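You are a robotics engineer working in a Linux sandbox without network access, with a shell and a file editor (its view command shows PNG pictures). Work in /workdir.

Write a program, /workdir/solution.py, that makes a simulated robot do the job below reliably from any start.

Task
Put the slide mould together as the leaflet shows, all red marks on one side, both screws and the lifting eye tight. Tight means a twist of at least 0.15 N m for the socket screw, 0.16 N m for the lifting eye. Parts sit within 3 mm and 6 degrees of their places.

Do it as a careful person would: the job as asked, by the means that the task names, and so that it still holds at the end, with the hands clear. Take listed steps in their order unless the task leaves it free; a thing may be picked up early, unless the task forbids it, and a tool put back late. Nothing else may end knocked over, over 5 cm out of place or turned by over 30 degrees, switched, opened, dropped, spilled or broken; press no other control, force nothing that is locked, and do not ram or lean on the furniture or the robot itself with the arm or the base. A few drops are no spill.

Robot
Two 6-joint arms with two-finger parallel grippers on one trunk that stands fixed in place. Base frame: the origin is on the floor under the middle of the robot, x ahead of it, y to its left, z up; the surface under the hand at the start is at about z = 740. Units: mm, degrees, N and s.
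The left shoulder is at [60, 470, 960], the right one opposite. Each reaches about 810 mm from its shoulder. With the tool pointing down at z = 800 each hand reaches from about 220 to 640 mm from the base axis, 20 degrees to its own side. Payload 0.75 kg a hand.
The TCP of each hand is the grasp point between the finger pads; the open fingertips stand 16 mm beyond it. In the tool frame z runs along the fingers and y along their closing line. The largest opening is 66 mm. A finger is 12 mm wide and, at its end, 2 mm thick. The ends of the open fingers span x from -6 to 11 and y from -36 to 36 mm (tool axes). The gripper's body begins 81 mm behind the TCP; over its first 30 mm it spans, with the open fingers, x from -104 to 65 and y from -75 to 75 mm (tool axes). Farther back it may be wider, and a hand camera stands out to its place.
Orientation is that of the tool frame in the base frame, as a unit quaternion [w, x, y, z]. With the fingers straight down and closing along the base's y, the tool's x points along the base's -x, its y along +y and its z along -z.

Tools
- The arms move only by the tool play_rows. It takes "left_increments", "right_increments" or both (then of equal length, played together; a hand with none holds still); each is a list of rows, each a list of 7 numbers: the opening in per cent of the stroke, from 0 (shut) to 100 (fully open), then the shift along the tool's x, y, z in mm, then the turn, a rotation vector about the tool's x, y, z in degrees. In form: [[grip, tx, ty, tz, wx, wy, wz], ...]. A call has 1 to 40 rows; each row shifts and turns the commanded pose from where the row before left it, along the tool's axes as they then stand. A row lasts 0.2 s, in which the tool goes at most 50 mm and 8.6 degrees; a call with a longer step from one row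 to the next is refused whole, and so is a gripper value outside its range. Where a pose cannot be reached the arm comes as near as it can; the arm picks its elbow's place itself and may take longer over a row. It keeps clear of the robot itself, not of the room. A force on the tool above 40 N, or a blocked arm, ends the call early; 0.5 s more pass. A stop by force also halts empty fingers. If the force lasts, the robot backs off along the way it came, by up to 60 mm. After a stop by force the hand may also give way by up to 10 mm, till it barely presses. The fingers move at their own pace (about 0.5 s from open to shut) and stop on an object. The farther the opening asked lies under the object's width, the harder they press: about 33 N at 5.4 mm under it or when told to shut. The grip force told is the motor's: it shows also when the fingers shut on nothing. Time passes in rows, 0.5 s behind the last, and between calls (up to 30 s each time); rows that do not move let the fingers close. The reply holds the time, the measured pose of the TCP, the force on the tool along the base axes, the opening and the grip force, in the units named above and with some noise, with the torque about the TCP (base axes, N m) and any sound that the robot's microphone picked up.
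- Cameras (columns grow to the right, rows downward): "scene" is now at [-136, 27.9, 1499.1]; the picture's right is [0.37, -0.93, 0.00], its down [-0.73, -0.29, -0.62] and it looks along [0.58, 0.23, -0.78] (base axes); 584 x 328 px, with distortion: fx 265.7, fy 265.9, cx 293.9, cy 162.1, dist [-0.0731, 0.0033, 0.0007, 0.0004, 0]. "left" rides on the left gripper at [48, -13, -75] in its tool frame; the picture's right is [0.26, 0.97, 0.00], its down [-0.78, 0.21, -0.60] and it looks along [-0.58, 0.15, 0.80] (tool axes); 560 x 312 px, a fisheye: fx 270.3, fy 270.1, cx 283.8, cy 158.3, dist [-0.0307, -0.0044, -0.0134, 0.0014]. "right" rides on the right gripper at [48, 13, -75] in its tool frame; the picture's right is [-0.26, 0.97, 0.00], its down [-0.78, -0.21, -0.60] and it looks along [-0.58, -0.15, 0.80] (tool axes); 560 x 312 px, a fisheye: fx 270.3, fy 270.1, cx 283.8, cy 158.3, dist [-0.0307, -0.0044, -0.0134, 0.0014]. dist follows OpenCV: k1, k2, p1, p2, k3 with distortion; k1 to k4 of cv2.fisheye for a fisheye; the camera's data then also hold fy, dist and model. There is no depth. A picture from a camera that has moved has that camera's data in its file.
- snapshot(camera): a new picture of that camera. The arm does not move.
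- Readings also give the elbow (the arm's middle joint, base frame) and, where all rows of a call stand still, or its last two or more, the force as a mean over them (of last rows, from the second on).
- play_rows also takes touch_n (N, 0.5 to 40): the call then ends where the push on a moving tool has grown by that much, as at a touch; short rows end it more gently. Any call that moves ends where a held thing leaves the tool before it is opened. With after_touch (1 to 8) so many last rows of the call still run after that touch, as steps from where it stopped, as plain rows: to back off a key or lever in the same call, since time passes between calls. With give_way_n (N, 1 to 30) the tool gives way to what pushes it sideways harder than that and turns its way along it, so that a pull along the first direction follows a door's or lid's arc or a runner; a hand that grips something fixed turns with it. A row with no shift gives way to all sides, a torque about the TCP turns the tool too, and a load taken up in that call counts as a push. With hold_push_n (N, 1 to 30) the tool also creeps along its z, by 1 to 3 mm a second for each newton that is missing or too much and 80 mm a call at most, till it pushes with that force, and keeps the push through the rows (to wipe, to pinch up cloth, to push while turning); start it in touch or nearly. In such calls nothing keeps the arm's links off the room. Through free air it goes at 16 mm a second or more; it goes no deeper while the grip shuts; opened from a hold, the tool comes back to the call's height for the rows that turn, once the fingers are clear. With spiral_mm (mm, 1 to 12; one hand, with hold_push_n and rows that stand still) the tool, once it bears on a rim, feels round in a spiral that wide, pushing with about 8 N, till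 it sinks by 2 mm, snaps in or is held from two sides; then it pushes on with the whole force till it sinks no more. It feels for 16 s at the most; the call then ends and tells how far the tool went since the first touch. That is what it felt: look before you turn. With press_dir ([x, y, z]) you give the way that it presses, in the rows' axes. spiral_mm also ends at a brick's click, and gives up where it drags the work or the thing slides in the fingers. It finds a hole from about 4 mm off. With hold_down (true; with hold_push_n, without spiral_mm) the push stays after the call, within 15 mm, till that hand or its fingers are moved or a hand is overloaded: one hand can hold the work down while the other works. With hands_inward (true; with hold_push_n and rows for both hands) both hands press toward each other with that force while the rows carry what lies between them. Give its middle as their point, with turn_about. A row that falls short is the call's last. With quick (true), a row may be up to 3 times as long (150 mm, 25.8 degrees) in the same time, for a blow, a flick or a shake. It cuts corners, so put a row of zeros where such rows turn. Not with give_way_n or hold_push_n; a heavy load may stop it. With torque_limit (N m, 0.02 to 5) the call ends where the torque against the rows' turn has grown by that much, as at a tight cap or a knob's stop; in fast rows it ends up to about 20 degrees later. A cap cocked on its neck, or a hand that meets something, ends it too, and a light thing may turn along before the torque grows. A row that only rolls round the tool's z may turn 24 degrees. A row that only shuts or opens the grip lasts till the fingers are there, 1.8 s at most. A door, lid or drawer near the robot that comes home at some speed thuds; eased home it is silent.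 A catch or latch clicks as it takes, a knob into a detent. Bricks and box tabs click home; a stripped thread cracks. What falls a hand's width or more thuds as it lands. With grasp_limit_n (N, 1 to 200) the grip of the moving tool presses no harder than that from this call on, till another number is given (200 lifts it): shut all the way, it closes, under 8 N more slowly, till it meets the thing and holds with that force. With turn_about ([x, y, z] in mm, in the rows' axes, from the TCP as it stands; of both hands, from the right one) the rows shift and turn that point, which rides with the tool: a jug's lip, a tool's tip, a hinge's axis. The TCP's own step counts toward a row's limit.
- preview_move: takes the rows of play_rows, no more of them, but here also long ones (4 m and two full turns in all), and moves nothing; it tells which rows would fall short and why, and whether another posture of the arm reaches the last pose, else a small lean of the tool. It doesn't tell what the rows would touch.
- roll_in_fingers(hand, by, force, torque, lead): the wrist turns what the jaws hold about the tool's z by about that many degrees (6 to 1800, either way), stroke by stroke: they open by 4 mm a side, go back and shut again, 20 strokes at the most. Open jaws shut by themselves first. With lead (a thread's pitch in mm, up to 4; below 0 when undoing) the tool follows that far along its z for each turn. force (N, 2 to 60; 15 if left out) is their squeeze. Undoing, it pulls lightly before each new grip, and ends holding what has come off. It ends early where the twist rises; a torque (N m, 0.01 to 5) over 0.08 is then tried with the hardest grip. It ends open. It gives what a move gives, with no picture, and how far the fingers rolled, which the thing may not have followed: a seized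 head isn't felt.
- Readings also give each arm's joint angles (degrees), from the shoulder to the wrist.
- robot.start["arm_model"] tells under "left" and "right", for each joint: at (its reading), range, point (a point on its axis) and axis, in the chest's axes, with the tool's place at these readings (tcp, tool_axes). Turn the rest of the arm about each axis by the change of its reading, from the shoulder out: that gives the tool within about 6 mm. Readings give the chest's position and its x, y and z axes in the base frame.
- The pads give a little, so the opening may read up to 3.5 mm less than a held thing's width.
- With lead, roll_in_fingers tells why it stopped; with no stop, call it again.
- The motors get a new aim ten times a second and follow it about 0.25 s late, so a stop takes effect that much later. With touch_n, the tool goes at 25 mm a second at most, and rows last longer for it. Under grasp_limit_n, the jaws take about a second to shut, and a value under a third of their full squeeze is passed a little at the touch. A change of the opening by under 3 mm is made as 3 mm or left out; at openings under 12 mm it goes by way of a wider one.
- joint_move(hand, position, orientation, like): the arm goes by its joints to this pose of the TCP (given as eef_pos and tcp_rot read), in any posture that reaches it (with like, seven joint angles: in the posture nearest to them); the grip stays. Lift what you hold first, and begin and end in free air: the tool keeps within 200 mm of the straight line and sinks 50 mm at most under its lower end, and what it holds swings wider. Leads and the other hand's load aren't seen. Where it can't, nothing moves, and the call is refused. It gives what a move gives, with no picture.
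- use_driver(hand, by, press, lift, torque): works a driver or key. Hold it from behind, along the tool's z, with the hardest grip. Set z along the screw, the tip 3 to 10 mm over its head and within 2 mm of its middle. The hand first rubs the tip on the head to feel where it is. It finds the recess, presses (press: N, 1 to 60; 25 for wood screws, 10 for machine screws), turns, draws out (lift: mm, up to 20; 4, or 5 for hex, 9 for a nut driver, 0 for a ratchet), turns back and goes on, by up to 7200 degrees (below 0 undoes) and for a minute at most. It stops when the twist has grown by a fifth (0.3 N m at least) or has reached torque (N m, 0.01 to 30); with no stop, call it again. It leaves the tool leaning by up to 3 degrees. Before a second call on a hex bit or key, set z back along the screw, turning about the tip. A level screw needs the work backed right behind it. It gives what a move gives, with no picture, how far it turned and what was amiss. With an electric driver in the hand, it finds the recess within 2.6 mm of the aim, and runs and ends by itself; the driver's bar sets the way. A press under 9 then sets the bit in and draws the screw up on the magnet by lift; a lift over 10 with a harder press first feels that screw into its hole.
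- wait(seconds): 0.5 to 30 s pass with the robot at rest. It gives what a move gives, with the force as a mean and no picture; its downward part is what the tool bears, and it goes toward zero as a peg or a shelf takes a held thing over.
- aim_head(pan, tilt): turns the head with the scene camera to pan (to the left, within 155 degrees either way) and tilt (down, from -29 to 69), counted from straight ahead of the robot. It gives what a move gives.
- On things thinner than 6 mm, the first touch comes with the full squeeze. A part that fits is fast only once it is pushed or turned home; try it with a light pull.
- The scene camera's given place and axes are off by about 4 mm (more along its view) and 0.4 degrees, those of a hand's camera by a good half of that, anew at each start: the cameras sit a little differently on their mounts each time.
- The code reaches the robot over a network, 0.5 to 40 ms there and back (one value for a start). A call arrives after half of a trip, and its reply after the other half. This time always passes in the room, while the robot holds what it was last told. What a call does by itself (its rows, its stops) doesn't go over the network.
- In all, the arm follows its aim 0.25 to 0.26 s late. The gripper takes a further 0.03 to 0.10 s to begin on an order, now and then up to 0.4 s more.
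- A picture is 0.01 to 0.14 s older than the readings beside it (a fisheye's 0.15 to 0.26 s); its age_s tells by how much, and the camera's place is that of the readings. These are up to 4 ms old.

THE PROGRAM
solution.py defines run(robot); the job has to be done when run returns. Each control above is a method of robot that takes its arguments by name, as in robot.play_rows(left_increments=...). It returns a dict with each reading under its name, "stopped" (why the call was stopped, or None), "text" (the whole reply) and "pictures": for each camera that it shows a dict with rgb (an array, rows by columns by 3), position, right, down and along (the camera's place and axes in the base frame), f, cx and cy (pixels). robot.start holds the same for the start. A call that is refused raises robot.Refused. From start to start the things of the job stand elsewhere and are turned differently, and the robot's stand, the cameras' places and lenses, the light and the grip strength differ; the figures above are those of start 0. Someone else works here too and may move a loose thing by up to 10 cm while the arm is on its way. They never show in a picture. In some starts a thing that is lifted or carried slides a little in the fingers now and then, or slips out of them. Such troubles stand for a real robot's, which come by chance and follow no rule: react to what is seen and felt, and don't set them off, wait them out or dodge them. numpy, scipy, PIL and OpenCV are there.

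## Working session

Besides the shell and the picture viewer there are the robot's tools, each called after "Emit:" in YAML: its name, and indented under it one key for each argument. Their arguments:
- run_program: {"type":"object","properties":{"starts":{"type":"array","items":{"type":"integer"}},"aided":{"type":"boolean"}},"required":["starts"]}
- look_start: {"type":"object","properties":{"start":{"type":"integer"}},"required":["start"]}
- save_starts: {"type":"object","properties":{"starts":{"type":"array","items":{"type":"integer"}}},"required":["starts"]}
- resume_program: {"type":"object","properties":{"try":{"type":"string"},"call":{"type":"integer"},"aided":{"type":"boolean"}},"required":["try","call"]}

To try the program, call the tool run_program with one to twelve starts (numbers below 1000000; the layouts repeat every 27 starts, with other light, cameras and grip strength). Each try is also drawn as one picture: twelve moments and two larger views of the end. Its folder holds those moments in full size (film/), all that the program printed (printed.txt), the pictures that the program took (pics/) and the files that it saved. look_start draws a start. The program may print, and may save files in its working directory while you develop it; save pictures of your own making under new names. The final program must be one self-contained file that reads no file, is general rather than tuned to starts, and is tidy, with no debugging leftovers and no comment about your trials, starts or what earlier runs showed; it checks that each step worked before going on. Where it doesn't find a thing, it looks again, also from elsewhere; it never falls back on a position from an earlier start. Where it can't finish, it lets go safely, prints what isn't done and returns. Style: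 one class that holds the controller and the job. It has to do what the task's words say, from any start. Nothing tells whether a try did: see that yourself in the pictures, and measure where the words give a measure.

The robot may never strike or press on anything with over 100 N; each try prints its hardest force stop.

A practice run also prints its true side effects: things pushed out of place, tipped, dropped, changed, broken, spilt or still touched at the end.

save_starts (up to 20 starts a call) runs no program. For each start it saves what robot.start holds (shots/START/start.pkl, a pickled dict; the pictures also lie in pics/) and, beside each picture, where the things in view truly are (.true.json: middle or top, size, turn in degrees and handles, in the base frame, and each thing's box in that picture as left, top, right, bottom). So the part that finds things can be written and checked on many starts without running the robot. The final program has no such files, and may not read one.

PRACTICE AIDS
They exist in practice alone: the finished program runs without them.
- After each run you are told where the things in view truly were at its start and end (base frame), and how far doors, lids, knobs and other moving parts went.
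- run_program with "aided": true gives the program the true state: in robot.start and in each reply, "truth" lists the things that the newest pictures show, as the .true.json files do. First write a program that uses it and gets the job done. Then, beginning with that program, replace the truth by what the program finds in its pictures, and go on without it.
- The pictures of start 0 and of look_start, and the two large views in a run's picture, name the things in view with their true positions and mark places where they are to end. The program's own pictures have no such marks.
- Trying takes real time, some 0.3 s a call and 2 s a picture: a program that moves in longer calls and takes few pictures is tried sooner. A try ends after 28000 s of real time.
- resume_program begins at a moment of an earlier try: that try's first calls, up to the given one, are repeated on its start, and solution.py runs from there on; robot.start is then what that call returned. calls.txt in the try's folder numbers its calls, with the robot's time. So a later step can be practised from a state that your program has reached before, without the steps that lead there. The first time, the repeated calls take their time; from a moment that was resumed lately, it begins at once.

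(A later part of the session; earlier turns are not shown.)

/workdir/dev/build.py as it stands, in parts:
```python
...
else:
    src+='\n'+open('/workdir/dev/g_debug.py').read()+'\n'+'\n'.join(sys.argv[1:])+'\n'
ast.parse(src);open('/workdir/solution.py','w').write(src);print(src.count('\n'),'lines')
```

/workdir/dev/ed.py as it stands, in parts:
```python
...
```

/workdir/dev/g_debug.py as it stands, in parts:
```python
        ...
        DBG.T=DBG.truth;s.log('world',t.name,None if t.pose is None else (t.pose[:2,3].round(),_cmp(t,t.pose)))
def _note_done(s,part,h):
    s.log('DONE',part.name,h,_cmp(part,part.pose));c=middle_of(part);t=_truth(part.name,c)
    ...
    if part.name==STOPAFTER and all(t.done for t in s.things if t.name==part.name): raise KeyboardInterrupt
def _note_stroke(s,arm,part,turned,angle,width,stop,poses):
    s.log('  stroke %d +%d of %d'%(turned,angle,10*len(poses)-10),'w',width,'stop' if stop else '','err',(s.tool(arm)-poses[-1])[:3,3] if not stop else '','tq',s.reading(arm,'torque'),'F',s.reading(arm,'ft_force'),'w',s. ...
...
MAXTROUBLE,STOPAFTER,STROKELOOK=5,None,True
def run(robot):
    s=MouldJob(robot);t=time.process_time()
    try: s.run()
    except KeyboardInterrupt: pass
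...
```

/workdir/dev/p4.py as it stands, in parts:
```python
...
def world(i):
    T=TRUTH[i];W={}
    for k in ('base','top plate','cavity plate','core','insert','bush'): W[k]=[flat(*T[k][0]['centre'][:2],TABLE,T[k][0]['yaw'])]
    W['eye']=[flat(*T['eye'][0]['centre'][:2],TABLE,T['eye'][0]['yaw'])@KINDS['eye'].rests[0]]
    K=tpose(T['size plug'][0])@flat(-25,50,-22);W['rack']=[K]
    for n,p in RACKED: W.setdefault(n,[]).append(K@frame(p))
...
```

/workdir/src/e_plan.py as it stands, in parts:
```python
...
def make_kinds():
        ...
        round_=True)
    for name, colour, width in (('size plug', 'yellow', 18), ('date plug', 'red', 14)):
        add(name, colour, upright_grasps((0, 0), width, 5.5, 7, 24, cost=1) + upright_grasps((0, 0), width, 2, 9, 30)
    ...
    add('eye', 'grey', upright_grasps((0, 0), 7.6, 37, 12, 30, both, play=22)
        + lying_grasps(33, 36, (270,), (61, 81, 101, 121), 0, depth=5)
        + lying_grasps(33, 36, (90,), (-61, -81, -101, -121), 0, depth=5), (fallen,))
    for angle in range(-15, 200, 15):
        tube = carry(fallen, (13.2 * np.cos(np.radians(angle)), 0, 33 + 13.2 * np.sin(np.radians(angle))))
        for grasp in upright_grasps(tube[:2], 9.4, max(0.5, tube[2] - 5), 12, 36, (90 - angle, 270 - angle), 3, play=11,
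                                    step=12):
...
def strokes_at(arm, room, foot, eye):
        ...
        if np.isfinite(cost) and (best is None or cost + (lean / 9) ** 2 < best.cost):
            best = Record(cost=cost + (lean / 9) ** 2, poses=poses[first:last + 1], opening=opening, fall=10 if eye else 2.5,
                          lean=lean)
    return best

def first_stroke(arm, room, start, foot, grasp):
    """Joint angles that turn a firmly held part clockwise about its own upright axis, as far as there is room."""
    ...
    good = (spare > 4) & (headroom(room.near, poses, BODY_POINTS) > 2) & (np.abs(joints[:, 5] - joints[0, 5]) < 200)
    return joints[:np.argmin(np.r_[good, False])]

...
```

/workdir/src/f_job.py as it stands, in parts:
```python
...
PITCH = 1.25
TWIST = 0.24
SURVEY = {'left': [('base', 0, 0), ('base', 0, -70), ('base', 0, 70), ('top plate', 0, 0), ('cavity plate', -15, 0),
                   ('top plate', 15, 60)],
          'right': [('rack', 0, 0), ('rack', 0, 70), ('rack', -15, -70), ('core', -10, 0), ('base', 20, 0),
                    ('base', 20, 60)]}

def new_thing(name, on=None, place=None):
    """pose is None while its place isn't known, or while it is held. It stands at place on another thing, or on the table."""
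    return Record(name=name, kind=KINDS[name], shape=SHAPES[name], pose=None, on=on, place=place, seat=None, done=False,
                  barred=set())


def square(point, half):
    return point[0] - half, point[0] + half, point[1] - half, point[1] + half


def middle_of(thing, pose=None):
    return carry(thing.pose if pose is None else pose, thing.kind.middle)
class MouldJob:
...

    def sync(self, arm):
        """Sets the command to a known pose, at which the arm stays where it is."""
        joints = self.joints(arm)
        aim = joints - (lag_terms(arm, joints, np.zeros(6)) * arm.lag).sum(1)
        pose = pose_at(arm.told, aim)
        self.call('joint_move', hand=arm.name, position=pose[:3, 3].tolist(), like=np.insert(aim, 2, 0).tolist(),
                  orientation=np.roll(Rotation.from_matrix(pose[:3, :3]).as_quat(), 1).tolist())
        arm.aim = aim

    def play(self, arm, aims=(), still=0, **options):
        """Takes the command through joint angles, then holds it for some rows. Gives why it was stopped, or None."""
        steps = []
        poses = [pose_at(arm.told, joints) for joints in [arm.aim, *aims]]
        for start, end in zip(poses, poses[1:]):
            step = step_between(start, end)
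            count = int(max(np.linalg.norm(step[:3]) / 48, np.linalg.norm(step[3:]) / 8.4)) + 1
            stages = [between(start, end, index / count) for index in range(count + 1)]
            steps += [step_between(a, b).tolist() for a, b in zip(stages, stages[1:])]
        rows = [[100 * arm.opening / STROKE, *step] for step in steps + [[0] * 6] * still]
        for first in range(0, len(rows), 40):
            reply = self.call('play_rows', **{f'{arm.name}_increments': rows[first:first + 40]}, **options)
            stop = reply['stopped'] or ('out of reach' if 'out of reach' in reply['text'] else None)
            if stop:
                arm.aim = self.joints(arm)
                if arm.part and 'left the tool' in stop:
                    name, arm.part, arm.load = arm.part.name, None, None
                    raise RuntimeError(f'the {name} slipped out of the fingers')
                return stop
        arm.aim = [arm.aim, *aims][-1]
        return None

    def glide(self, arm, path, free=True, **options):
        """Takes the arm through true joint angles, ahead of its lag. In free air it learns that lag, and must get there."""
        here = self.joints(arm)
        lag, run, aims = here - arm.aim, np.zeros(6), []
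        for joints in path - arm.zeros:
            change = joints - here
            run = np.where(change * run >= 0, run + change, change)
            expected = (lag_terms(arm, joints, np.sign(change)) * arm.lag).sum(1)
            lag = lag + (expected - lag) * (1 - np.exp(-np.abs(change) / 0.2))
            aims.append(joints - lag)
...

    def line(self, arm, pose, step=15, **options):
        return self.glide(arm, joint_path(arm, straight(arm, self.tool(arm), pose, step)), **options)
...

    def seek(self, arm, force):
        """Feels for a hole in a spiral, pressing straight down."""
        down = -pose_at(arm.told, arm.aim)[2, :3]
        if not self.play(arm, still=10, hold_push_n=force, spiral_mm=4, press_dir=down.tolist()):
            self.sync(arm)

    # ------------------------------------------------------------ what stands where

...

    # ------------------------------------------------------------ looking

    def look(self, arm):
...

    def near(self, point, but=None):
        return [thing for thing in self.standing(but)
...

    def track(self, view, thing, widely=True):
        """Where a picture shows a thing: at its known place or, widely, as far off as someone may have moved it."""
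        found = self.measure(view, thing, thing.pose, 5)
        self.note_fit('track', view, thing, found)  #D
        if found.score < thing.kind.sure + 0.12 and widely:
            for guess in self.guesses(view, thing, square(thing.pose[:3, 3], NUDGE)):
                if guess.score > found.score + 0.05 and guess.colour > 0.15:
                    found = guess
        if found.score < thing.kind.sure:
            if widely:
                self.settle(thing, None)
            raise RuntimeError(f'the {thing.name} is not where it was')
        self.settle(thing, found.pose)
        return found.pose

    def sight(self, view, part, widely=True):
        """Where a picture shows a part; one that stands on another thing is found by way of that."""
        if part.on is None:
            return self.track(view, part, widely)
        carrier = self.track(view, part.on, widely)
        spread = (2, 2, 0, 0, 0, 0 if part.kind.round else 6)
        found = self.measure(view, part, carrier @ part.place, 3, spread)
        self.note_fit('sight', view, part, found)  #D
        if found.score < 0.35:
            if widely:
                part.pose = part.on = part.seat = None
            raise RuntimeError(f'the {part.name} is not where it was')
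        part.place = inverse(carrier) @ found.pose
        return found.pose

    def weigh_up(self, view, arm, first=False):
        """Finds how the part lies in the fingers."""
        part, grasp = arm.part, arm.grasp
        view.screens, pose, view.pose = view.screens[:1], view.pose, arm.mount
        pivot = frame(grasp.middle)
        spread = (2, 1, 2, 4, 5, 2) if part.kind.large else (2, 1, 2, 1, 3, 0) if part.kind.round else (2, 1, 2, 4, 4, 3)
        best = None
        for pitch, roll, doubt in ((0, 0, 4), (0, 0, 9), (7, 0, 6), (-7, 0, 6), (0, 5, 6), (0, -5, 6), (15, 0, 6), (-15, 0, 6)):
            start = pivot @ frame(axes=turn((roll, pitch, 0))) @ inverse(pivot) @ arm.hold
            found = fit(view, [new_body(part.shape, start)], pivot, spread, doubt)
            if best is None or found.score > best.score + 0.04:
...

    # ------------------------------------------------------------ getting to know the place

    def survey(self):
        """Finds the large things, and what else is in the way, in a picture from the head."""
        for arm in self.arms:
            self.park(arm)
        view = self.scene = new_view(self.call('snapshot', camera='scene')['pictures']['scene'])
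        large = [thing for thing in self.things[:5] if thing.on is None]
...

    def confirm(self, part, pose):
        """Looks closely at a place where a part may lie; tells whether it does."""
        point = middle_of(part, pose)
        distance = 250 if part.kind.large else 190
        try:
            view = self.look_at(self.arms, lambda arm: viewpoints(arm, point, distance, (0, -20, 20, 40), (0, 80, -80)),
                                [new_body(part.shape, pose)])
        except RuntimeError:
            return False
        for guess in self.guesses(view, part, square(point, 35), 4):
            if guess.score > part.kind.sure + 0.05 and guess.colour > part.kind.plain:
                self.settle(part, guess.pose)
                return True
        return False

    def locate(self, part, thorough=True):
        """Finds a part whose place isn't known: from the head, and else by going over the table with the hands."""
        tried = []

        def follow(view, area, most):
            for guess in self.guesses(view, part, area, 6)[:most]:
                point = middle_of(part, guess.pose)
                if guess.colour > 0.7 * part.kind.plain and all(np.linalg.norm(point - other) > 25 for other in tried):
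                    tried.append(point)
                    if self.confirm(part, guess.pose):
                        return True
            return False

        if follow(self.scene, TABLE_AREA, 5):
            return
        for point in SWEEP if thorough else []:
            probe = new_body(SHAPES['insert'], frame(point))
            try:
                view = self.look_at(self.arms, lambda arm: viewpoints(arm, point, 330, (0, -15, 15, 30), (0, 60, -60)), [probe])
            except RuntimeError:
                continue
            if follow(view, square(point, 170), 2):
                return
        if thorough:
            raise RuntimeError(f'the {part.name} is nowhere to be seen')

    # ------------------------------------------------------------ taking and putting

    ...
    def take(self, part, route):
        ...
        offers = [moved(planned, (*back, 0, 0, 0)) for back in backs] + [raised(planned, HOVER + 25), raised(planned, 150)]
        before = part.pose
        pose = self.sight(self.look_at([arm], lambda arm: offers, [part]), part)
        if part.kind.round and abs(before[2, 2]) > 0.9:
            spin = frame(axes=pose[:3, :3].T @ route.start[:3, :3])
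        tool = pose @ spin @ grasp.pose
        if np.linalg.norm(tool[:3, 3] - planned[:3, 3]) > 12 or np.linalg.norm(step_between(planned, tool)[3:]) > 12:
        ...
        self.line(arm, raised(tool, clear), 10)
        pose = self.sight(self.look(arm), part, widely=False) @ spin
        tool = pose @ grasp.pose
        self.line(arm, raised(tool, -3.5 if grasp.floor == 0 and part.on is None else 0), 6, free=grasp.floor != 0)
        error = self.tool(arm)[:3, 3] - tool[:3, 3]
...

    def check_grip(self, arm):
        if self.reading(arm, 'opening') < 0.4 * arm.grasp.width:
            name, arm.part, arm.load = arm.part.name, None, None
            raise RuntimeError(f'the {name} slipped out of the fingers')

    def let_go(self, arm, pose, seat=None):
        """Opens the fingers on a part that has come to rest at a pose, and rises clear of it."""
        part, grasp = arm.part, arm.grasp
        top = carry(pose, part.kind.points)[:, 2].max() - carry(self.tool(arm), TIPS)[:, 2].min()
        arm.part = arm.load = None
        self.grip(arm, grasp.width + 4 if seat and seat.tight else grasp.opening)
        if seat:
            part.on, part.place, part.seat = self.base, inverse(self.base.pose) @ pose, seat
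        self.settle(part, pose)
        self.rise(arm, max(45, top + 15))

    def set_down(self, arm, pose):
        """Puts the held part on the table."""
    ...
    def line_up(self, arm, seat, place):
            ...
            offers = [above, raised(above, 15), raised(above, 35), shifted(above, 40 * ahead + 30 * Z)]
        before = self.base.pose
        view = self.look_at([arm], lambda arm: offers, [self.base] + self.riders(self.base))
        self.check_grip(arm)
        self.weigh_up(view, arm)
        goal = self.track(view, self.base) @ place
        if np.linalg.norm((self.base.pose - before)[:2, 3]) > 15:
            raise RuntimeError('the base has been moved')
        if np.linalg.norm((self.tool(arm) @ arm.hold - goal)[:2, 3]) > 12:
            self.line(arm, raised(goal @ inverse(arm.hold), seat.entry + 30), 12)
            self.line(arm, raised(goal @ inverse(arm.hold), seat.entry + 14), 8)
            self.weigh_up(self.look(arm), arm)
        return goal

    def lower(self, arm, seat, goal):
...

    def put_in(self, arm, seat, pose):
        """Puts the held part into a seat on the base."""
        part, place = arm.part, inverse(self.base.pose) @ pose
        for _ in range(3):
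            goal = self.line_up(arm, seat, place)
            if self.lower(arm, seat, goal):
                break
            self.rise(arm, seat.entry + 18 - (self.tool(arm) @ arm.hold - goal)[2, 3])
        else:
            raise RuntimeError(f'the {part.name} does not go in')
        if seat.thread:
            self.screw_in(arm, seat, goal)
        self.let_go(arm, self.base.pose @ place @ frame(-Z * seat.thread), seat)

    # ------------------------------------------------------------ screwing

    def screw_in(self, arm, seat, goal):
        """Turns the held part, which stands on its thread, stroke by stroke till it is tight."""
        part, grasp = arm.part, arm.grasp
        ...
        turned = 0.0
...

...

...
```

```bash
cd /workdir; python3 - <<'EE'
exec(open('/workdir/dev/ed.py').read())
span("def new_thing(name, on=None, place=None):","def square(point",'''def new_thing(name, on=None, place=None):
    """It stands at place on another thing, or on the table; pose is None while it is held or lost.

    A lost part was last at the point last, and may have dropped into one of its homes."""
    return Record(name=name, kind=KINDS[name], shape=SHAPES[name], pose=None, on=on, place=place, seat=None, last=None,
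                  homes=[], barred=set(), turned=0.0, stuck=False, done=False)


''')
span("    def sync(self, arm):","    def line(self, arm, pose",'''    def sync(self, arm):
        """Sets the command, which is no longer known after a stop, to a pose at which the arm stays where it is."""
        joints = self.joints(arm)
        aim = joints - (lag_terms(arm, joints, np.zeros(6)) * arm.lag).sum(1)
        pose = pose_at(arm.told, aim)
        try:
            self.call('joint_move', hand=arm.name, position=pose[:3, 3].tolist(), like=np.insert(aim, 2, 0).tolist(),
                      orientation=np.roll(Rotation.from_matrix(pose[:3, :3]).as_quat(), 1).tolist())
        except self.robot.Refused:
            self.log('  sync refused')  #D
            aim = joints
        arm.aim = aim

    def play(self, arm, aims=(), still=0, **options):
        """Takes the command through joint angles, then holds it for some rows. Gives why it was stopped, or None."""
        if arm.aim is None:
            self.sync(arm)
        steps = []
        poses = [pose_at(arm.told, joints) for joints in [arm.aim, *aims]]
        for start, end in zip(poses, poses[1:]):
            step = step_between(start, end)
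            count = int(max(np.linalg.norm(step[:3]) / 48, np.linalg.norm(step[3:]) / 8.4)) + 1
            stages = [between(start, end, index / count) for index in range(count + 1)]
            steps += [step_between(a, b).tolist() for a, b in zip(stages, stages[1:])]
        rows = [[100 * arm.opening / STROKE, *step] for step in steps + [[0] * 6] * still]
        for first in range(0, len(rows), 40):
            reply = self.call('play_rows', **{f'{arm.name}_increments': rows[first:first + 40]}, **options)
            stop = reply['stopped'] or ('out of reach' if 'out of reach' in reply['text'] else None)
            if stop or 'spiral_mm' in options:
                for other in self.arms:
                    other.aim = None
                self.sync(arm)
                if arm.part and 'left the tool' in str(stop):
                    self.miss(arm)
                return stop
        arm.aim = [arm.aim, *aims][-1]
        return None

    def glide(self, arm, path, free=True, **options):
        """Takes the arm through true joint angles, ahead of its lag. In free air it learns that lag, and must get there."""
        if arm.aim is None:
            self.sync(arm)
        here = self.joints(arm)
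        lag, run, aims = here - arm.aim, np.zeros(6), []
        for joints in path - arm.zeros:
            change = joints - here
            run = np.where(change * run >= 0, run + change, change)
            expected = (lag_terms(arm, joints, np.sign(change)) * arm.lag).sum(1)
            lag = lag + (expected - lag) * (1 - np.exp(-np.abs(change) / 0.2))
            aims.append(joints - lag)
            here = joints
        arm.parked = False
        stop = self.play(arm, aims, **options)
        self.note_lag(arm, here, run, free and not stop)  #D
        if free and stop:
            raise RuntimeError(f'the {arm.name} arm did not get there: {stop}')
        if free:
            learn_lag(arm, here, run, self.joints(arm) - arm.aim)
        return stop

''')
span("    def seek(self, arm, force):","    # ------------------------------------------------------------ what stands where",'''    def seek(self, arm, force):
        """Feels for a hole in a spiral, pressing straight down."""
        down = -self.told_pose(arm)[2, :3]
        self.play(arm, still=10, hold_push_n=force, spiral_mm=4, press_dir=down.tolist())

''')
sub('''    # ------------------------------------------------------------ looking
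''','''    def lodge(self, part, home):
        """Notes that a part stands at a place on another thing."""
        part.on, part.place, part.seat = home.on, home.place, home.seat
        self.settle(part, home.on.pose @ home.place)

    def uproot(self, thing):
        """Notes that a thing is no longer where it was."""
        thing.last = thing.pose[:3, 3]
        thing.homes = [Record(on=thing.on, place=thing.place, seat=thing.seat)] if thing.on else []
        thing.on = thing.seat = None
        self.settle(thing, None)

    def miss(self, arm):
        """Notes that the held part has gone."""
        part, arm.part, arm.load = arm.part, None, None
        part.last = carry(self.tool(arm), arm.hold[:3, 3])
        raise RuntimeError(f'the {part.name} slipped out of the fingers')

    # ------------------------------------------------------------ looking
''')
sub('''    def near(self, point, but=None):''','''    def look_over(self, arms, body, point, distance, rolls=(0, 80, -80)):
        """Looks at a body from well above it."""
        return self.look_at(arms, lambda arm: viewpoints(arm, point, distance, (0, -20, 20, 40, 55), rolls), [body])

    def near(self, point, but=None):''')
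span("    def track(self, view, thing, widely=True):","    # ------------------------------------------------------------ getting to know",'''    def track(self, view, thing, widely=True):
        """Tells whether a picture shows a thing at its known place or, widely, as far off as someone may have moved it."""
        found = self.measure(view, thing, thing.pose, 5)
        self.note_fit('track', view, thing, found)  #D
        if found.score < thing.kind.sure + 0.15 and widely:
            for guess in self.guesses(view, thing, square(thing.pose[:3, 3], NUDGE)):
                likely = not thing.kind.large or angle_between(guess.pose[:3, 0], thing.pose[:3, 0]) < 60
                if likely and guess.score > found.score + 0.05 and guess.colour > thing.kind.plain / 2:
                    found = guess
        if found.score > thing.kind.sure:
            self.settle(thing, found.pose)
        return found.score > thing.kind.sure

    def keep_up_with(self, view, arm, thing):
        """Tracks a thing in a close picture, and else in one from farther off. Tells whether the close one did."""
        if self.track(view, thing):
            return True
        if not self.track(self.look_over([arm], thing, middle_of(thing), 300), thing):
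            self.uproot(thing)
            raise RuntimeError(f'the {thing.name} is not where it was')
        return False

    def sight(self, view, part):
        """Tells whether a picture shows a part on the thing that carries it, and notes just where."""
        found = self.measure(view, part, part.pose, 3, (2, 2, 0, 0, 0, 0 if part.kind.round else 6))
        self.note_fit('sight', view, part, found)  #D
        if found.score > 0.35:
            part.pose, part.place = found.pose, inverse(part.on.pose) @ found.pose
        return found.score > 0.35

    def inspect(self, part):
        """Looks how a part lies at its noted place on the base or the rack; tells whether it is there."""
        kind, carrier, nominal = part.kind, part.on, part.place
        spread = (0.7, 0.7, 4, 0, 0, 0) if kind.round else (2, 2, 4, 2, 2, 2) if kind.large else (0.7, 0.7, 4, 1, 1, 15)
        heights = np.arange(0, (part.seat.entry if part.seat else 0) + 5, 4.5)
        point = carry(part.pose, kind.crown)

        def offers(arm, again):
            tool = self.tool(arm)
            close = [moved(tool, (*back, 0, 0, 0)) for back in ((0, 0, 0), (0, 0, -30), (40, 0, -40), (90, 0, -60))]
            far = viewpoints(arm, point, 240 if kind.large else 180, (0, -20, 20, 40), (80, -80) if again else (0, 80, -80))
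            return far if again or np.linalg.norm(tool[:3, 3] - point) > 130 else close + far

        for again in (False, True):
            view = self.look_at(self.arms, lambda arm: offers(arm, again), [part])
            part.on = None
            under = self.measure(view, carrier, carrier.pose, 3)
            part.on = carrier
            self.note_fit('under', view, carrier, under)  #D
            pose = (under.pose if under.score > 0.45 else carrier.pose) @ nominal
            fits = [self.measure(view, part, raised(pose, height), 2.5, spread) for height in heights]
            found = max(fits, key=lambda found: found.score - 0.003 * abs((found.pose - pose)[2, 3]))
            shown = kind.colour not in ('yellow', 'red') or coloured(view, kind, found.pose) > 0.25
            self.note_fit('seated', view, part, found)  #D
            self.log('  lies', step_between(pose, found.pose), coloured(view, kind, found.pose))  #D
            if found.score > kind.sure - 0.05 and shown and (found.pose - pose)[2, 3] > -6:
                part.place = nominal @ inverse(pose) @ found.pose
                self.settle(carrier, pose @ inverse(nominal))
                return True
        return False

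    def weigh_up(self, view, arm):
        """Finds how the part lies in the fingers."""
        part, pivot = arm.part, frame(arm.grasp.middle)
        bare = Record(**{**vars(view), 'pose': arm.mount, 'screens': view.screens[:1]})
        spread = (2, 1, 2, 4, 5, 2) if part.kind.large else (2, 1, 2, 1, 3, 0) if part.kind.round else (2, 1, 2, 4, 4, 3)
        best = None
        for pitch, roll, slide, doubt in HOLD_STARTS:
            start = pivot @ frame(axes=turn((roll, pitch, 0))) @ inverse(pivot) @ arm.hold @ frame(slide * Z)
            found = fit(bare, [new_body(part.shape, start)], pivot, spread, doubt)
            if best is None or found.score > best.score + 0.04:
                best = Record(score=found.score, pose=found.pose @ inverse(pivot) @ start, seen=found.seen)
            if best.score > 0.7:
                break
        self.note_hold(bare, arm, best)  #D
        if best.score > 0.5 and sum(best.seen) >= 8:
            arm.hold = best.pose
        view.screens[1:] = [new_body(part.shape, inverse(arm.mount) @ arm.hold)]

''')
sub('''TWIST = 0.24
''','''TWIST = 0.24
HOLD_STARTS = [(0, 0, 0, 4), (0, 0, 0, 9), (7, 0, 0, 6), (-7, 0, 0, 6), (0, 0, 5, 4), (0, 0, -5, 4), (0, 5, 0, 6),
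               (0, -5, 0, 6), (0, 0, 11, 4), (0, 0, -10, 4), (15, 0, 0, 6), (-15, 0, 0, 6), (26, 0, 0, 6), (-26, 0, 0, 6)]
''')
sub('''def middle_of(thing, pose=None):''','''def coloured(view, kind, pose):
    """How much of a part's colour a picture shows where such a part would be."""
    return sample(view, view.colours[kind.colour], carry(pose, kind.inner)[None]).mean()


def middle_of(thing, pose=None):''')
span("    def confirm(self, part, pose):","    # ------------------------------------------------------------ taking and putting",'''    def confirm(self, part, pose):
        """Looks closely, from two sides, at a place on the table where a part may lie; tells whether it does."""
        kind, found = part.kind, []
        for rolls in ((0, 80, -80), (-70, 70, 130, -130, 20)):
            point = middle_of(part, pose)
            try:
                view = self.look_over(self.arms, new_body(part.shape, pose), point, 250 if kind.large else 190, rolls)
            except RuntimeError:
                break
            likely = [guess for guess in self.guesses(view, part, square(point, 12 if found else 35), 4)
                      if guess.score > kind.sure + (-0.08 if found else 0.03) and guess.colour > kind.plain]
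            if not likely or found and np.linalg.norm(middle_of(part, likely[0].pose) - point) > 5:
                return False
            found.append(likely[0])
            pose = likely[0].pose
        if found:
            self.settle(part, max(found, key=lambda guess: guess.score).pose)
        return bool(found)

    def locate(self, part, thorough=True):
        """Finds a part on the table: where it last was, from the head, and else by going over it with the hands."""
        tried = []

        def follow(view, area, most):
            for guess in self.guesses(view, part, area, 10):
                point = middle_of(part, guess.pose)
                near = min(np.linalg.norm((point - arm.root[:3, 3])[:2]) for arm in self.arms) < 770
                fresh = all(np.linalg.norm(point - other) > 25 for other in tried)
                if most and near and fresh and guess.score + guess.colour > 0.55 and guess.colour > part.kind.plain / 2:
                    tried.append(point)
                    most -= 1
                    if self.confirm(part, guess.pose):
                        return True
            return False

        def search(point, distance):
            try:
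                view = self.look_over(self.arms, new_body(SHAPES['insert'], frame(point)), point, distance)
            except RuntimeError:
                return False
            return follow(view, square(point, distance / 2), 2)

        if part.last is not None and search(np.r_[part.last[:2], TABLE], 300):
            return
        if not follow(self.scene, TABLE_AREA, 5) and thorough and not any(search(point, 340) for point in SWEEP):
            raise RuntimeError(f'the {part.name} is nowhere to be seen')

    def find(self, thing):
        """Finds a lost thing: in a place into which it may have dropped, or else on the table."""
        for home in sorted(thing.homes, key=lambda home: np.linalg.norm(carry(home.on.pose, home.place[:3, 3]) - thing.last)):
            if np.linalg.norm((carry(home.on.pose, home.place[:3, 3]) - thing.last)[:2]) < 120:
                self.lodge(thing, home)
                if self.inspect(thing):
                    return
                thing.on = thing.seat = thing.pose = None
        self.survey()
        if thing.pose is None:
            self.locate(thing)

''')
span("        before = part.pose\n        pose = self.sight(","        tool = pose @ spin @ grasp.pose",'''        before, view = part.pose, self.look_at([arm], lambda arm: offers, [part])
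        if not self.keep_up_with(view, arm, part.on or part):
            return False
        if part.on and not self.sight(view, part) and not self.inspect(part):
            self.uproot(part)
            raise RuntimeError(f'the {part.name} is not where it was')
        pose = part.pose
        if part.kind.round and abs(before[2, 2]) > 0.9:
            spin = frame(axes=pose[:3, :3].T @ route.start[:3, :3])
''')
span("        pose = self.sight(self.look(arm), part, widely=False) @ spin","        tool = pose @ grasp.pose\n",'''        view = self.look(arm)
        if not self.track(view, part.on or part, widely=False) or part.on and not self.sight(view, part):
            part.barred.add((arm.name, route.number))
            return False
        pose = part.pose @ spin
''')
sub('''        part.pose = part.on = part.seat = None
        part.barred.clear()
        self.rise(arm, height)''','''        self.uproot(part)
        part.barred.clear()
        part.stuck, part.turned = False, 0.0
        self.rise(arm, height)''')
span("    def check_grip(self, arm):","    def set_down(self, arm, pose):",'''    def check_grip(self, arm):
        if self.reading(arm, 'opening') < 0.4 * arm.grasp.width:
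            self.miss(arm)

    def let_go(self, arm, pose, seat=None):
        """Opens the fingers on a part that has come to rest at a pose, and rises clear of it."""
        part, grasp = arm.part, arm.grasp
        top = carry(pose, part.kind.points)[:, 2].max() - carry(self.tool(arm), TIPS)[:, 2].min()
        arm.part = arm.load = None
        if seat:
            self.lodge(part, Record(on=self.base, place=inverse(self.base.pose) @ pose, seat=seat))
        else:
            self.settle(part, pose)
        self.grip(arm, grasp.width + 4 if seat and seat.tight else grasp.opening)
        self.rise(arm, max(45, top + 15))

''')
span("        before = self.base.pose\n        view = self.look_at([arm], lambda arm: offers, [self.base]","        if np.linalg.norm((self.tool(arm) @ arm.hold - goal)[:2, 3]) > 12:",'''        before = self.base.pose
        view = self.look_at([arm], lambda arm: offers, [self.base] + self.riders(self.base))
        self.check_grip(arm)
        self.weigh_up(view, arm)
        close = self.keep_up_with(view, arm, self.base)
        goal = self.base.pose @ place
        if not close or np.linalg.norm((self.base.pose - before)[:2, 3]) > 15:
            if not np.isfinite(grasp_costs(arm, self.room(), goal[None], arm.grasp, seat, True)[0]):
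                raise RuntimeError('the base has been moved')
            self.travel(arm, raised(goal @ inverse(arm.hold), seat.entry + 30))
            self.track(self.look(arm), self.base, widely=False)
            goal = self.base.pose @ place
''')
span("    def put_in(self, arm, seat, pose):","    def get_ready(self):",'''    def put_in(self, arm, seat, pose):
        """Puts the held part into a seat on the base. The eye gets its first turn there, so that it stands."""
        part, place = arm.part, inverse(self.base.pose) @ pose
        part.homes.append(Record(on=self.base, place=place, seat=seat))
        for _ in range(3):
            goal = self.line_up(arm, seat, place)
            if self.lower(arm, seat, goal):
                break
            self.rise(arm, max(15, seat.entry + 18 - (self.tool(arm) @ arm.hold - goal)[2, 3]))
        else:
            raise RuntimeError(f'the {part.name} does not go in')
        if seat.thread and part.name == 'eye':
            start = self.tool(arm)
            foot = (goal[:3, 3] + carry(start, arm.hold[:3, 3])) / 2
            self.glide(arm, first_stroke(arm, self.room(), raised(start, -2), foot), free=False)
            part.turned = -turn_of(self.tool(arm) @ inverse(start))[2] % 360
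            self.log('  first stroke', part.turned, (self.tool(arm) @ arm.hold - goal)[:3, 3])  #D
            goal = goal @ flat(0, 0, 0, -part.turned)
        self.let_go(arm, goal, seat)

    # ------------------------------------------------------------ tightening, pressing and checking

    def tighten(self, part):
        """Turns a screw or the eye, which stands in its thread, stroke by stroke till it is tight."""
        seat, room, eye = part.seat, self.room(part), part.name == 'eye'
        foot = carry(self.base.pose, seat.place[:3, 3])
        plans = [plan for plan in (strokes_at(arm, room, foot, eye) for arm in self.arms) if plan]
        if not plans:
            raise RuntimeError(f'there is no room to turn the {part.name}')
        strokes = min(plans, key=lambda plan: plan.cost)
        arm, facing_now, shift = strokes.arm, heading(part.pose[:3, 1]), np.zeros(3)
        self.log('STROKES', arm.name, strokes.cost, strokes.lean, len(strokes.poses))  #D

        def next_stroke():
            poses = [shifted(pose, shift + Z * max(0, strokes.fall - part.turned / 360 * PITCH)) for pose in strokes.poses]
            askew = [abs((heading(pose[:3, 1]) - facing_now + 90) % 180 - 90) * eye for pose in poses[:-4]]
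            return poses[next((index for index, angle in enumerate(askew) if angle < 5.5), int(np.argmin(askew))):]

        arm.opening = strokes.opening + 6
        self.travel(arm, raised(next_stroke()[0], 40))
        if not self.track(self.look(arm), self.base, widely=False):
            self.keep_up_with(self.look(arm), arm, self.base)
            raise RuntimeError('the base has been moved')
        shift = (carry(self.base.pose, seat.place[:3, 3]) - foot) * (1, 1, 0)
        self.line(arm, next_stroke()[0], 6, free=False)
        full = 360 * seat.thread / PITCH
        for _ in range(int(2 * full / (10 * len(strokes.poses))) + 8):
            poses = next_stroke()
            self.grip(arm, strokes.opening)
            self.glide(arm, way_back(arm, self.tool(arm), poses), free=False)
            width = self.grip(arm, 0)
            if not -4 < width - strokes.width < 3:
                raise RuntimeError(f'the fingers lost the {part.name} while turning it')
            start = self.joints(arm)
            stop = self.glide(arm, joint_path(arm, poses[1:]), free=False, torque_limit=TWIST)
            angle = sweep_of(arm, start, self.joints(arm))
            part.turned += angle
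            facing_now = heading(self.tool(arm)[:3, 1])
            self.note_stroke(arm, part, part.turned, angle, width, stop, poses)  #D
            if stop and part.turned > 0.6 * full and angle < 35:
                break
        else:
            raise RuntimeError(f'the {part.name} does not get tight')
        self.grip(arm, strokes.opening)
        self.rise(arm, 45)
        part.place = seat.place @ flat(0, 0, -seat.thread, facing_now - 90 - yaw_of(self.base.pose))
        self.settle(self.base, self.base.pose)

    def press(self, part):
        """Pushes a part down with the tips of the shut fingers. Gives how far over its seat it is felt to be then."""
        home = self.base.pose @ part.seat.place
        tools = np.array([pose @ new_grasp((0, 0, 0), 0, lean, 0, 0, depth=0).pose
                          for lean in (0, -15, 15, -30, 30) for pose in spins_of(frame(carry(home, part.kind.crown)))])
        room, offers = self.room(part), []
        for arm in self.arms:
            turns = np.array([np.linalg.norm(step_between(self.tool(arm), tool)[3:]) for tool in tools])
            costs = tool_costs(arm, room, raised_all(tools, 2), finger_points(0), 30)
            costs += turns / 60 + 8 * (1 + tools[:, 2, 2]) + 2 * arm.parked
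            offers.append((costs.min(), arm, tools[costs.argmin()]))
        cost, arm, tool = min(offers, key=lambda offer: offer[0])
        height = (part.pose - home)[2, 3]
        if np.isfinite(cost):
            arm.opening = 0
            self.travel(arm, raised(tool, max(0, height) + 25))
            self.line(arm, raised(tool, max(0, height) + 10), 5)
            self.line(arm, raised(tool, -12), 3, free=False)
            self.log('  pressed', (self.tool(arm) - tool)[:3, 3], self.reading(arm, 'ft_force'))  #D
            height = (self.tool(arm) - tool)[2, 3]
            self.line(arm, raised(tool, height + 10), 4, free=False)
            self.line(arm, raised(tool, height + 45), 10)
            arm.opening = 40
        return height

    def finish(self, part):
        """Sees to it that a part in its seat is home there and tight; else it is stuck, and has to be put in anew."""
        def height():
            if not self.inspect(part):
                self.uproot(part)
                raise RuntimeError(f'the {part.name} is not in its place')
            return part.place[2, 3] - seat.place[2, 3]

        seat = part.seat
        gap = height()
        if seat.thread and gap < 4:
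            self.tighten(part)
            gap = height() + seat.thread
        elif gap > 2 or part.name.endswith('plug'):
            gap = self.press(part)
            gap = min(gap, height())
        part.done, part.stuck = gap < 2.5, gap > 2.5 and part.turned < 360
        if part.done:
            part.place = seat.place @ flat(0, 0, -seat.thread, yaw_of(part.place) * seat.spins)
            self.settle(self.base, self.base.pose)
        self.note_done(part, gap)  #D

    # ------------------------------------------------------------ the whole job

    def hop(self, part, seat):
        """Takes a part one hop toward its seat; once it is seen to be home there, it is done."""
        for thing in [self.base] + [home.on for home in part.homes] + [part.on, part]:
            if thing and thing.pose is None:
                self.find(thing)
        if part.seat is not seat or part.stuck:
            route = self.plan(part, seat)
            if not self.take(part, route):
                return
            if route.seat:
                self.put_in(route.arm, route.seat, route.end)
            else:
                self.set_down(route.arm, route.end)
        if part.seat is seat:
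            self.finish(part)

    def recover(self):
        """Puts down what a hand still holds, and lifts the hands clear."""
        for arm in self.arms:
            if arm.part:
                kind, room = arm.part.kind, self.room()
                stations = table_stations(kind, [arm], room, kind.rests)
                costs = [grasp_costs(arm, room, station.poses, arm.grasp, None, True) + station.cost for station in stations]
                best = min(range(len(costs)), key=lambda index: costs[index].min())
                self.set_down(arm, stations[best].poses[costs[best].argmin()])
            elif not arm.parked:
                self.grip(arm, max(arm.opening, min(STROKE, self.reading(arm, 'opening') + 6)))
                self.rise(arm, 50)

    def assemble(self, name, seat):
        """Brings a part of that name into its seat, by as many hops and tries as it takes."""
        def remoteness(part):
            return min(np.linalg.norm((part.pose - arm.root)[:2, 3]) for arm in self.arms) if part.pose is not None else 999

        part = min((thing for thing in self.things if thing.name == name and not thing.done), key=remoteness)
        trouble = None
        for _ in range(TRIES):
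            try:
                if trouble:
                    self.recover()
                trouble = None
                self.hop(part, seat)
            except (RuntimeError, self.robot.Refused) as error:
                trouble = error
                self.log('TROUBLE', trouble)  #D
            if part.done:
                return
        raise RuntimeError(trouble or f'the {name} could not be put in its place')

''')
sub('''        for arm in self.arms:
            self.sync(arm)
        self.call('aim_head\'''','''        self.call('aim_head\'''')
span("    def run(self):","\n\ndef run(robot):",'''    def leave_off(self):
        """Lets go of whatever is held, and takes both hands clear."""
        for _ in range(3):
            try:
                self.recover()
                for arm in self.arms:
                    self.park(arm)
                return
            except (RuntimeError, self.robot.Refused) as trouble:
                print(f'While taking the hands clear: {trouble}.')

    def run(self):
        steps = list(STEPS)
        try:
            self.get_ready()
            while steps:
                self.assemble(*steps[0])
                steps.pop(0)
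            print('The mould is put together.')
        except (RuntimeError, self.robot.Refused) as trouble:
            print(f'Stopped: {trouble}. Not done: {", ".join(name for name, _ in steps)}.')
        self.leave_off()
''')
sub('''            best = Record(cost=cost + (lean / 9) ** 2, poses=poses[first:last + 1], opening=opening, fall=10 if eye else 2.5,
                          lean=lean)''','''            best = Record(arm=arm, cost=cost + (lean / 9) ** 2, poses=poses[first:last + 1], opening=opening, lean=lean,
                          width=7.6 if eye else 13, fall=10 if eye else 2.5)''')
sub("def first_stroke(arm, room, start, foot, grasp):","def first_stroke(arm, room, start, foot):")
sub("    return joints[:np.argmin(np.r_[good, False])]","    return joints[:max(1, np.argmin(np.r_[good, False]))]")
sub("        + lying_grasps(33, 36, (270,), (61, 81, 101, 121), 0, depth=5)\n        + lying_grasps(33, 36, (90,), (-61, -81, -101, -121), 0, depth=5), (fallen,))",
    "        + lying_grasps(33, 36, (270,), range(51, 152, 10), 0, depth=5)\n        + lying_grasps(33, 36, (90,), range(-151, -50, 10), 0, depth=5), (fallen,))")
sub("9.4, max(0.5, tube[2] - 5), 12, 36, (90 - angle","9.4, max(0.5, tube[2] - 5), 14, 48, (90 - angle")
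EE
python3 - <<'E'
f='/workdir/dev/g_debug.py';s=open(f).read()
a=s.index("def _note_done");b=s.index("def _note_stroke")
s=s[:a]+'''def _rel(s,part):
    c=middle_of(part) if part.name!='eye' else carry(part.pose,(0,0,26));t=_truth(part.name,c);B=DBG.truth.get('base')
    if t=='T?' or not B: return None
    B=flat(*B[0]['centre'][:2],TABLE,B[0]['yaw']);return carry(inverse(B),t['centre'])[:2]-carry(inverse(s.base.pose),c)[:2],t['foot_top_z'][0]-part.pose[2,3],t['tilt']
def _note_done(s,part,h):
    r=_rel(s,part);s.log('DONE' if part.done else 'NOTHOME',part.name,h,_cmp(part,part.pose),r and r[0])
    if part.done and r and (np.linalg.norm(r[0])>3.5 or r[2]>3 or abs(r[1])>2.5): DBG.summary.append('%d:BAD %s %s'%(len(DBG.calls),part.name,r))
    if not part.done: DBG.summary.append('%d:NOTHOME %s'%(len(DBG.calls),part.name))
    if part.name==STOPAFTER and all(t.done for t in s.things if t.name==part.name): raise KeyboardInterrupt
'''+s[b:]
open(f,'w').write(s)
E
python3 dev/build.py && time python3 dev/p4.py 2 8 15 17 21 13 | cut -c1-330
```

```text
2096 lines
 2  |in L0(10) |si R0(21) L0 |da R0(21) L0 |pi L30(25) |pi R18(27) L0 |pi R18(14) |pi R18(16) |ca L0(12) |co L18(20) |to L0(10) |ey R30(31) L40 L0 |bu R42(42) L0 |wa R12(26) L0 |wa R0(24) L0 |sc L24(21) |sc R12(22) L0 9s
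 8  |in L0(12) |si R0(21) L0 |da R0(21) L0 |pi R24(30) L0 |pi R30(23) |pi R12(21) L0 |pi R6(20) L0 |ca L0(11) |co R0(22) L0 |to L0(10) |ey NONE |bu R42(42) L0 |wa L24(23) |wa R0(24) L0 |sc R18(25) L0 |sc R12(22) L0 6s
15  |in L0(10) |si R0(21) L0 |da R0(21) L0 |pi R24(30) L0 |pi R18(25) L0 |pi R12(21) L0 |pi R6(20) L0 |ca L0(11) |co R0(23) L0 |to L0(10) |ey NONE |bu R0(20) L0 |wa L24(19) |wa R0(24) L0 |sc R18(25) L0 |sc R12(22) L0 5s
17  |in L12(12) |si R0(21) L0 |da R0(21) L0 |pi R24(20) |pi R18(25) L0 |pi R12(26) L18 |pi R6(22) L12 |ca L0(13) |co R0(23) L6 |to L0(10) |ey R36(34) L12 |bu NONE |wa L24(21) |wa R0(24) L0 |sc R24(21) |sc R12(22) L0 6s
21  |in R24(30) L6 |si R0(21) L0 |da R0(21) L0 |pi R18(14) |pi R0(20) L0 |pi R12(11) |pi R0(22) L12 |ca L0(12) |co R0(23) L6 |to L0(10) |ey R36(35) L12 |bu R24(19) |wa R12(14) |wa R0(24) L0 |sc R12(12) |sc R0(20) L0 6s
13  |in R12(15) |si R18(20) |da R6(12) |pi R24(20) |pi R6(22) L0 |pi R0(10) |pi R0(10) |ca L6(14) |co R12(15) |to L0(10) |ey R36(54) R40 L18 |bu R24(15) |wa R6(13) |wa R24(21) |sc R6(11) |sc R18(19) 5s
real	0m43.894s
user	0m43.841s
sys	0m0.331s
```

```bash
cd /workdir; cat > dev/p7.py <<'E'
src=open('/workdir/dev/p4.py').read();exec(src[:src.index('maps=[]')])
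ims=[]
for i,name in ((8,'eye'),(15,'eye'),(17,'bush')):
    W=world(i);v,H=survey(i);B=[b for b in W if b.name in('base','top plate','cavity plate','core')];f=fit(v,B,v.pose,(6,6,8,.5,.5,.5),12);v.pose=v.pose@inverse(f.pose)@v.pose
    wide,strange=table_map(v,W);wall=back_wall(wide);part=next(b for b in W if b.name==name);kind=KINDS[name]
    room=new_room([b for b in W if b is not part and b.name not in('pin','size plug','date plug','core','insert')],wall,strange)
    P=spins_of(part.pose) if kind.round else np.array([part.pose]);R=[]
    for arm in arms:
        for n,g in enumerate(kind.grasps):
            for T in P@g.pose:
                q,sp=solve(arm,T)
                if sp>-1 and T[2,2]<-.4: R.append((arm.name,n,int(angle_between(T[:3,2],-Z)),round(float(sp)),round(float(posture_costs(arm,T)),1),'fing %.1f tab %.1f body %.1f rise %.1f'%(headroom(room.near,T,g.fingers),carry(T,g.fingers)[:,2].min()-TABLE,headroom(room.wide,T,BODY_POINTS),solve(arm,raised(T,45))[1])))
    print(i,name,part.pose[:3,3],'wall',wall[cells_of(part.pose[:3,3]+np.arange(-30,31,10)[:,None]*X)]);[print('  ',r) for r in sorted(R,key=lambda r:-r[3])[:7]]
    ims.append(cv2.resize(v.data['rgb'][40:200,200:520],None,fx=1.5,fy=1.5))
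sheet(ims,3)
E
python3 dev/p7.py
```

```text
8 eye [666.78 -47.57 752.96] wall [0. 0. 0. 0. 0. 0. 0.]
   ('right', 143, 48, 10, inf, 'fing 0.5 tab 0.5 body -32.8 rise 26.5')
   ('right', 161, 48, 10, 6.5, 'fing 0.5 tab 0.5 body -67.8 rise 26.1')
   ('right', 142, 48, 8, 6.5, 'fing 0.5 tab 0.5 body -0.2 rise 23.2')
   ('right', 160, 48, 8, 6.1, 'fing 0.5 tab 0.5 body -13.4 rise 22.9')
15 eye [ 641.62 -100.33  752.96] wall [0. 0. 0. 0. 0. 0. 0.]
   ('right', 251, 48, 21, inf, 'fing 0.5 tab 0.5 body -32.8 rise 37.0')
   ('right', 250, 48, 19, inf, 'fing 0.5 tab 0.5 body -0.2 rise 33.8')
   ('right', 233, 48, 16, 5.9, 'fing 0.5 tab 0.5 body -32.8 rise 32.0')
   ('right', 232, 48, 14, 5.5, 'fing 0.5 tab 0.5 body -0.2 rise 28.8')
   ('right', 269, 48, 12, 5.0, 'fing 1.0 tab 1.0 body -67.3 rise 28.2')
   ('right', 268, 48, 10, 4.9, 'fing 1.0 tab 1.0 body 0.3 rise 25.4')
   ('right', 44, 48, 0, inf, 'fing 2.3 tab 2.3 body -66.0 rise 16.1')
17 bush [629.  26. 740.] wall [0. 0. 0. 0. 0. 0. 0.]
   ('left', 0, 60, 27, inf, 'fing 4.6 tab 14.0 body -51.4 rise -1.0')
   ('left', 20, 60, 27, inf, 'fing 5.3 tab 14.0 body -17.2 rise -1.0')
   ('left', 0, 60, 23, inf, 'fing 4.6 tab 14.0 body -51.4 rise 43.4')
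   ('left', 19, 54, 23, inf, 'fing 12.2 tab 14.0 body -3.4 rise 39.1')
   ('left', 20, 60, 23, inf, 'fing 14.0 tab 14.0 body -17.2 rise 42.2')
   ('left', 1, 54, 21, inf, 'fing 14.0 tab 14.0 body -37.0 rise 38.0')
   ('left', 25, 50, 21, inf, 'fing 12.7 tab 12.7 body -34.6 rise 35.5')
```

View /workdir/v/a.png

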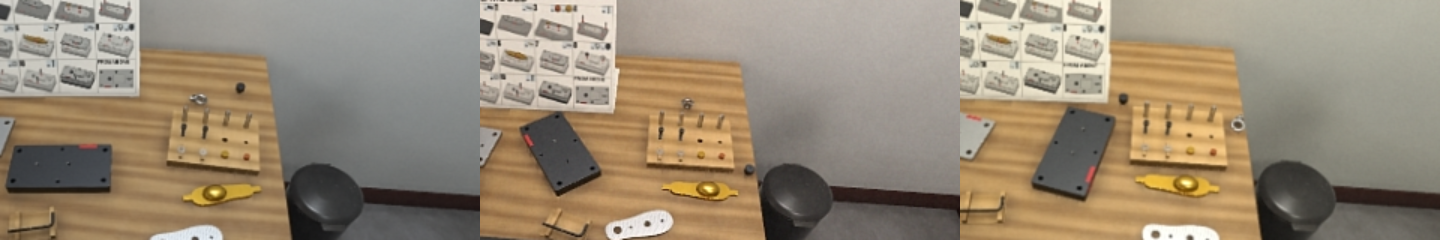

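```bash
cd /workdir; cat > dev/x1.py <<'E'
def wall_grasp(side,azimuth,tilt,yaw,x,low):
    wall=frame((x,43.7*side,13));g=new_grasp(wall[:3,3],azimuth,0,32.6+.4*tilt,1.5,play=15)
    g.pose=wall@frame(axes=turn(Z*yaw*side)@turn(-X*tilt*side))@inverse(wall)@g.pose
    g.pose=raised(g.pose,low-carry(g.pose,g.fingers)[:,2].min())
    g.droop=wall@frame(axes=turn(X*max(2,8-tilt)*side))@inverse(wall);return g
def exp(s):
    s.wall,s.clutter=np.zeros((len(MAP_X),len(MAP_Y))),np.zeros((len(MAP_X),len(MAP_Y)),bool);s.offside=s.clutter
    s.call('aim_head',pan=5,tilt=55);s.survey();s.calibrate_arms();s.survey()
    part=s.thing('cavity plate');arm=s.arms[0]
    for tilt,yaw,x,low in ((0,0,3.5,1.5),(0,0,3.5,0),(6,0,3.5,0),(6,6,3.5,0),(6,6,-1,0),(9,6,8,0),(4,3,-1,0)):
        try:
            if part.pose is None: s.find(part)
            C=[wall_grasp(side,180,tilt,yaw,x,low) for side in (1,-1)]+[wall_grasp(side,0,tilt,yaw,x,low) for side in (1,-1)]
            c=[grasp_costs(arm,s.room(part),part.pose[None],g,None,False)[0]+3*(k>1) for k,g in enumerate(C)];g=C[int(np.argmin(c))]
            for _ in range(3):
                home=part.pose
                if s.take(part,Record(arm=arm,number=0,grasp=g,start=part.pose)): break
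            def rel():
                w=frame((x,43.7*np.sign(g.pose[1,3]),13));d=step_between(w,(g.pose@arm.hold)@w);return d.round(1)
            out='V %s k%d gf%.0f lift %s o%.1f'%((tilt,yaw,x,low),np.argmin(c),s.reading(arm,'gripper_force'),rel(),s.reading(arm,'opening'))
            T=raised(home@inverse(arm.hold),42);s.line(arm,T,4)
            try:
                for k in range(4):
                    s.line(arm,shifted(T,(50,-50,5)),12);s.line(arm,T,12);out+=' %.1f'%s.reading(arm,'opening')
                s.weigh_up(s.look(arm),arm);out+=' end %s'%rel()
            finally: s.log(out)
            s.set_down(arm,home)
        except RuntimeError as e: s.log('V trouble',e);s.recover()
    if HULL:
        s.locate(s.thing('insert'),False);s.locate(s.thing('bush'),False);s.locate(s.thing('eye'),False)
        arm=s.arms[1];room=s.room();arm.opening=40
        for name,axis,leans in (('cam',0,(60,68,76)),('back',180,(48,56)),('side',90,(58,66))):
            for lean in leans:
                best=None
                for p in grid(np.arange(250,640,20),np.arange(-420,100,20),TABLE+45).reshape(-1,3):
                  for az in (0,30,-30,60,-60):
                    T=frame(p,turn(Z*(heading(p-arm.root[:3,3])+az))@turn(-Y*lean)@DOWN@turn(Z*axis));c=posture_costs(arm,T)
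                    if np.isfinite(c):
                        P=carry(T,bulk(arm));P=P[P[:,2]<TABLE+70];f=room.free[cells_of(P)].min()
                        if f>6 and (best is None or c-f/10<best[0]): best=(c-f/10,T)
                if best is None: s.log('V hull none',name,lean);continue
                T=best[1];h=TABLE-carry(T,bulk(arm))[:,2].min()
                try:
                    s.travel(arm,raised(T,h+25));z=h+10;out=''
                    while z>-32:
                        s.line(arm,raised(T,z),4,free=False);A=s.tool(arm);out+=' %.0f/%.1f'%(T[2,3]+z-TABLE,A[2,3]-TABLE)
                        if A[2,3]-T[2,3]-z>5: break
                        z-=5
                    s.log('V hull',name,lean,'true lean %.1f'%angle_between(A[:3,2],-Z),'model %.1f'%(A[2,3]-carry(A,bulk(arm))[:,2].min()),'tips %.1f'%(A[2,3]-carry(A,finger_points(40))[:,2].min()),out[-42:]);s.rise(arm,60)
                except RuntimeError as e: s.log('V trouble',e)
HULL=True
MouldJob.run=exp
E
python3 dev/build.py "$(cat dev/x1.py)"
```

```text
2147 lines
```

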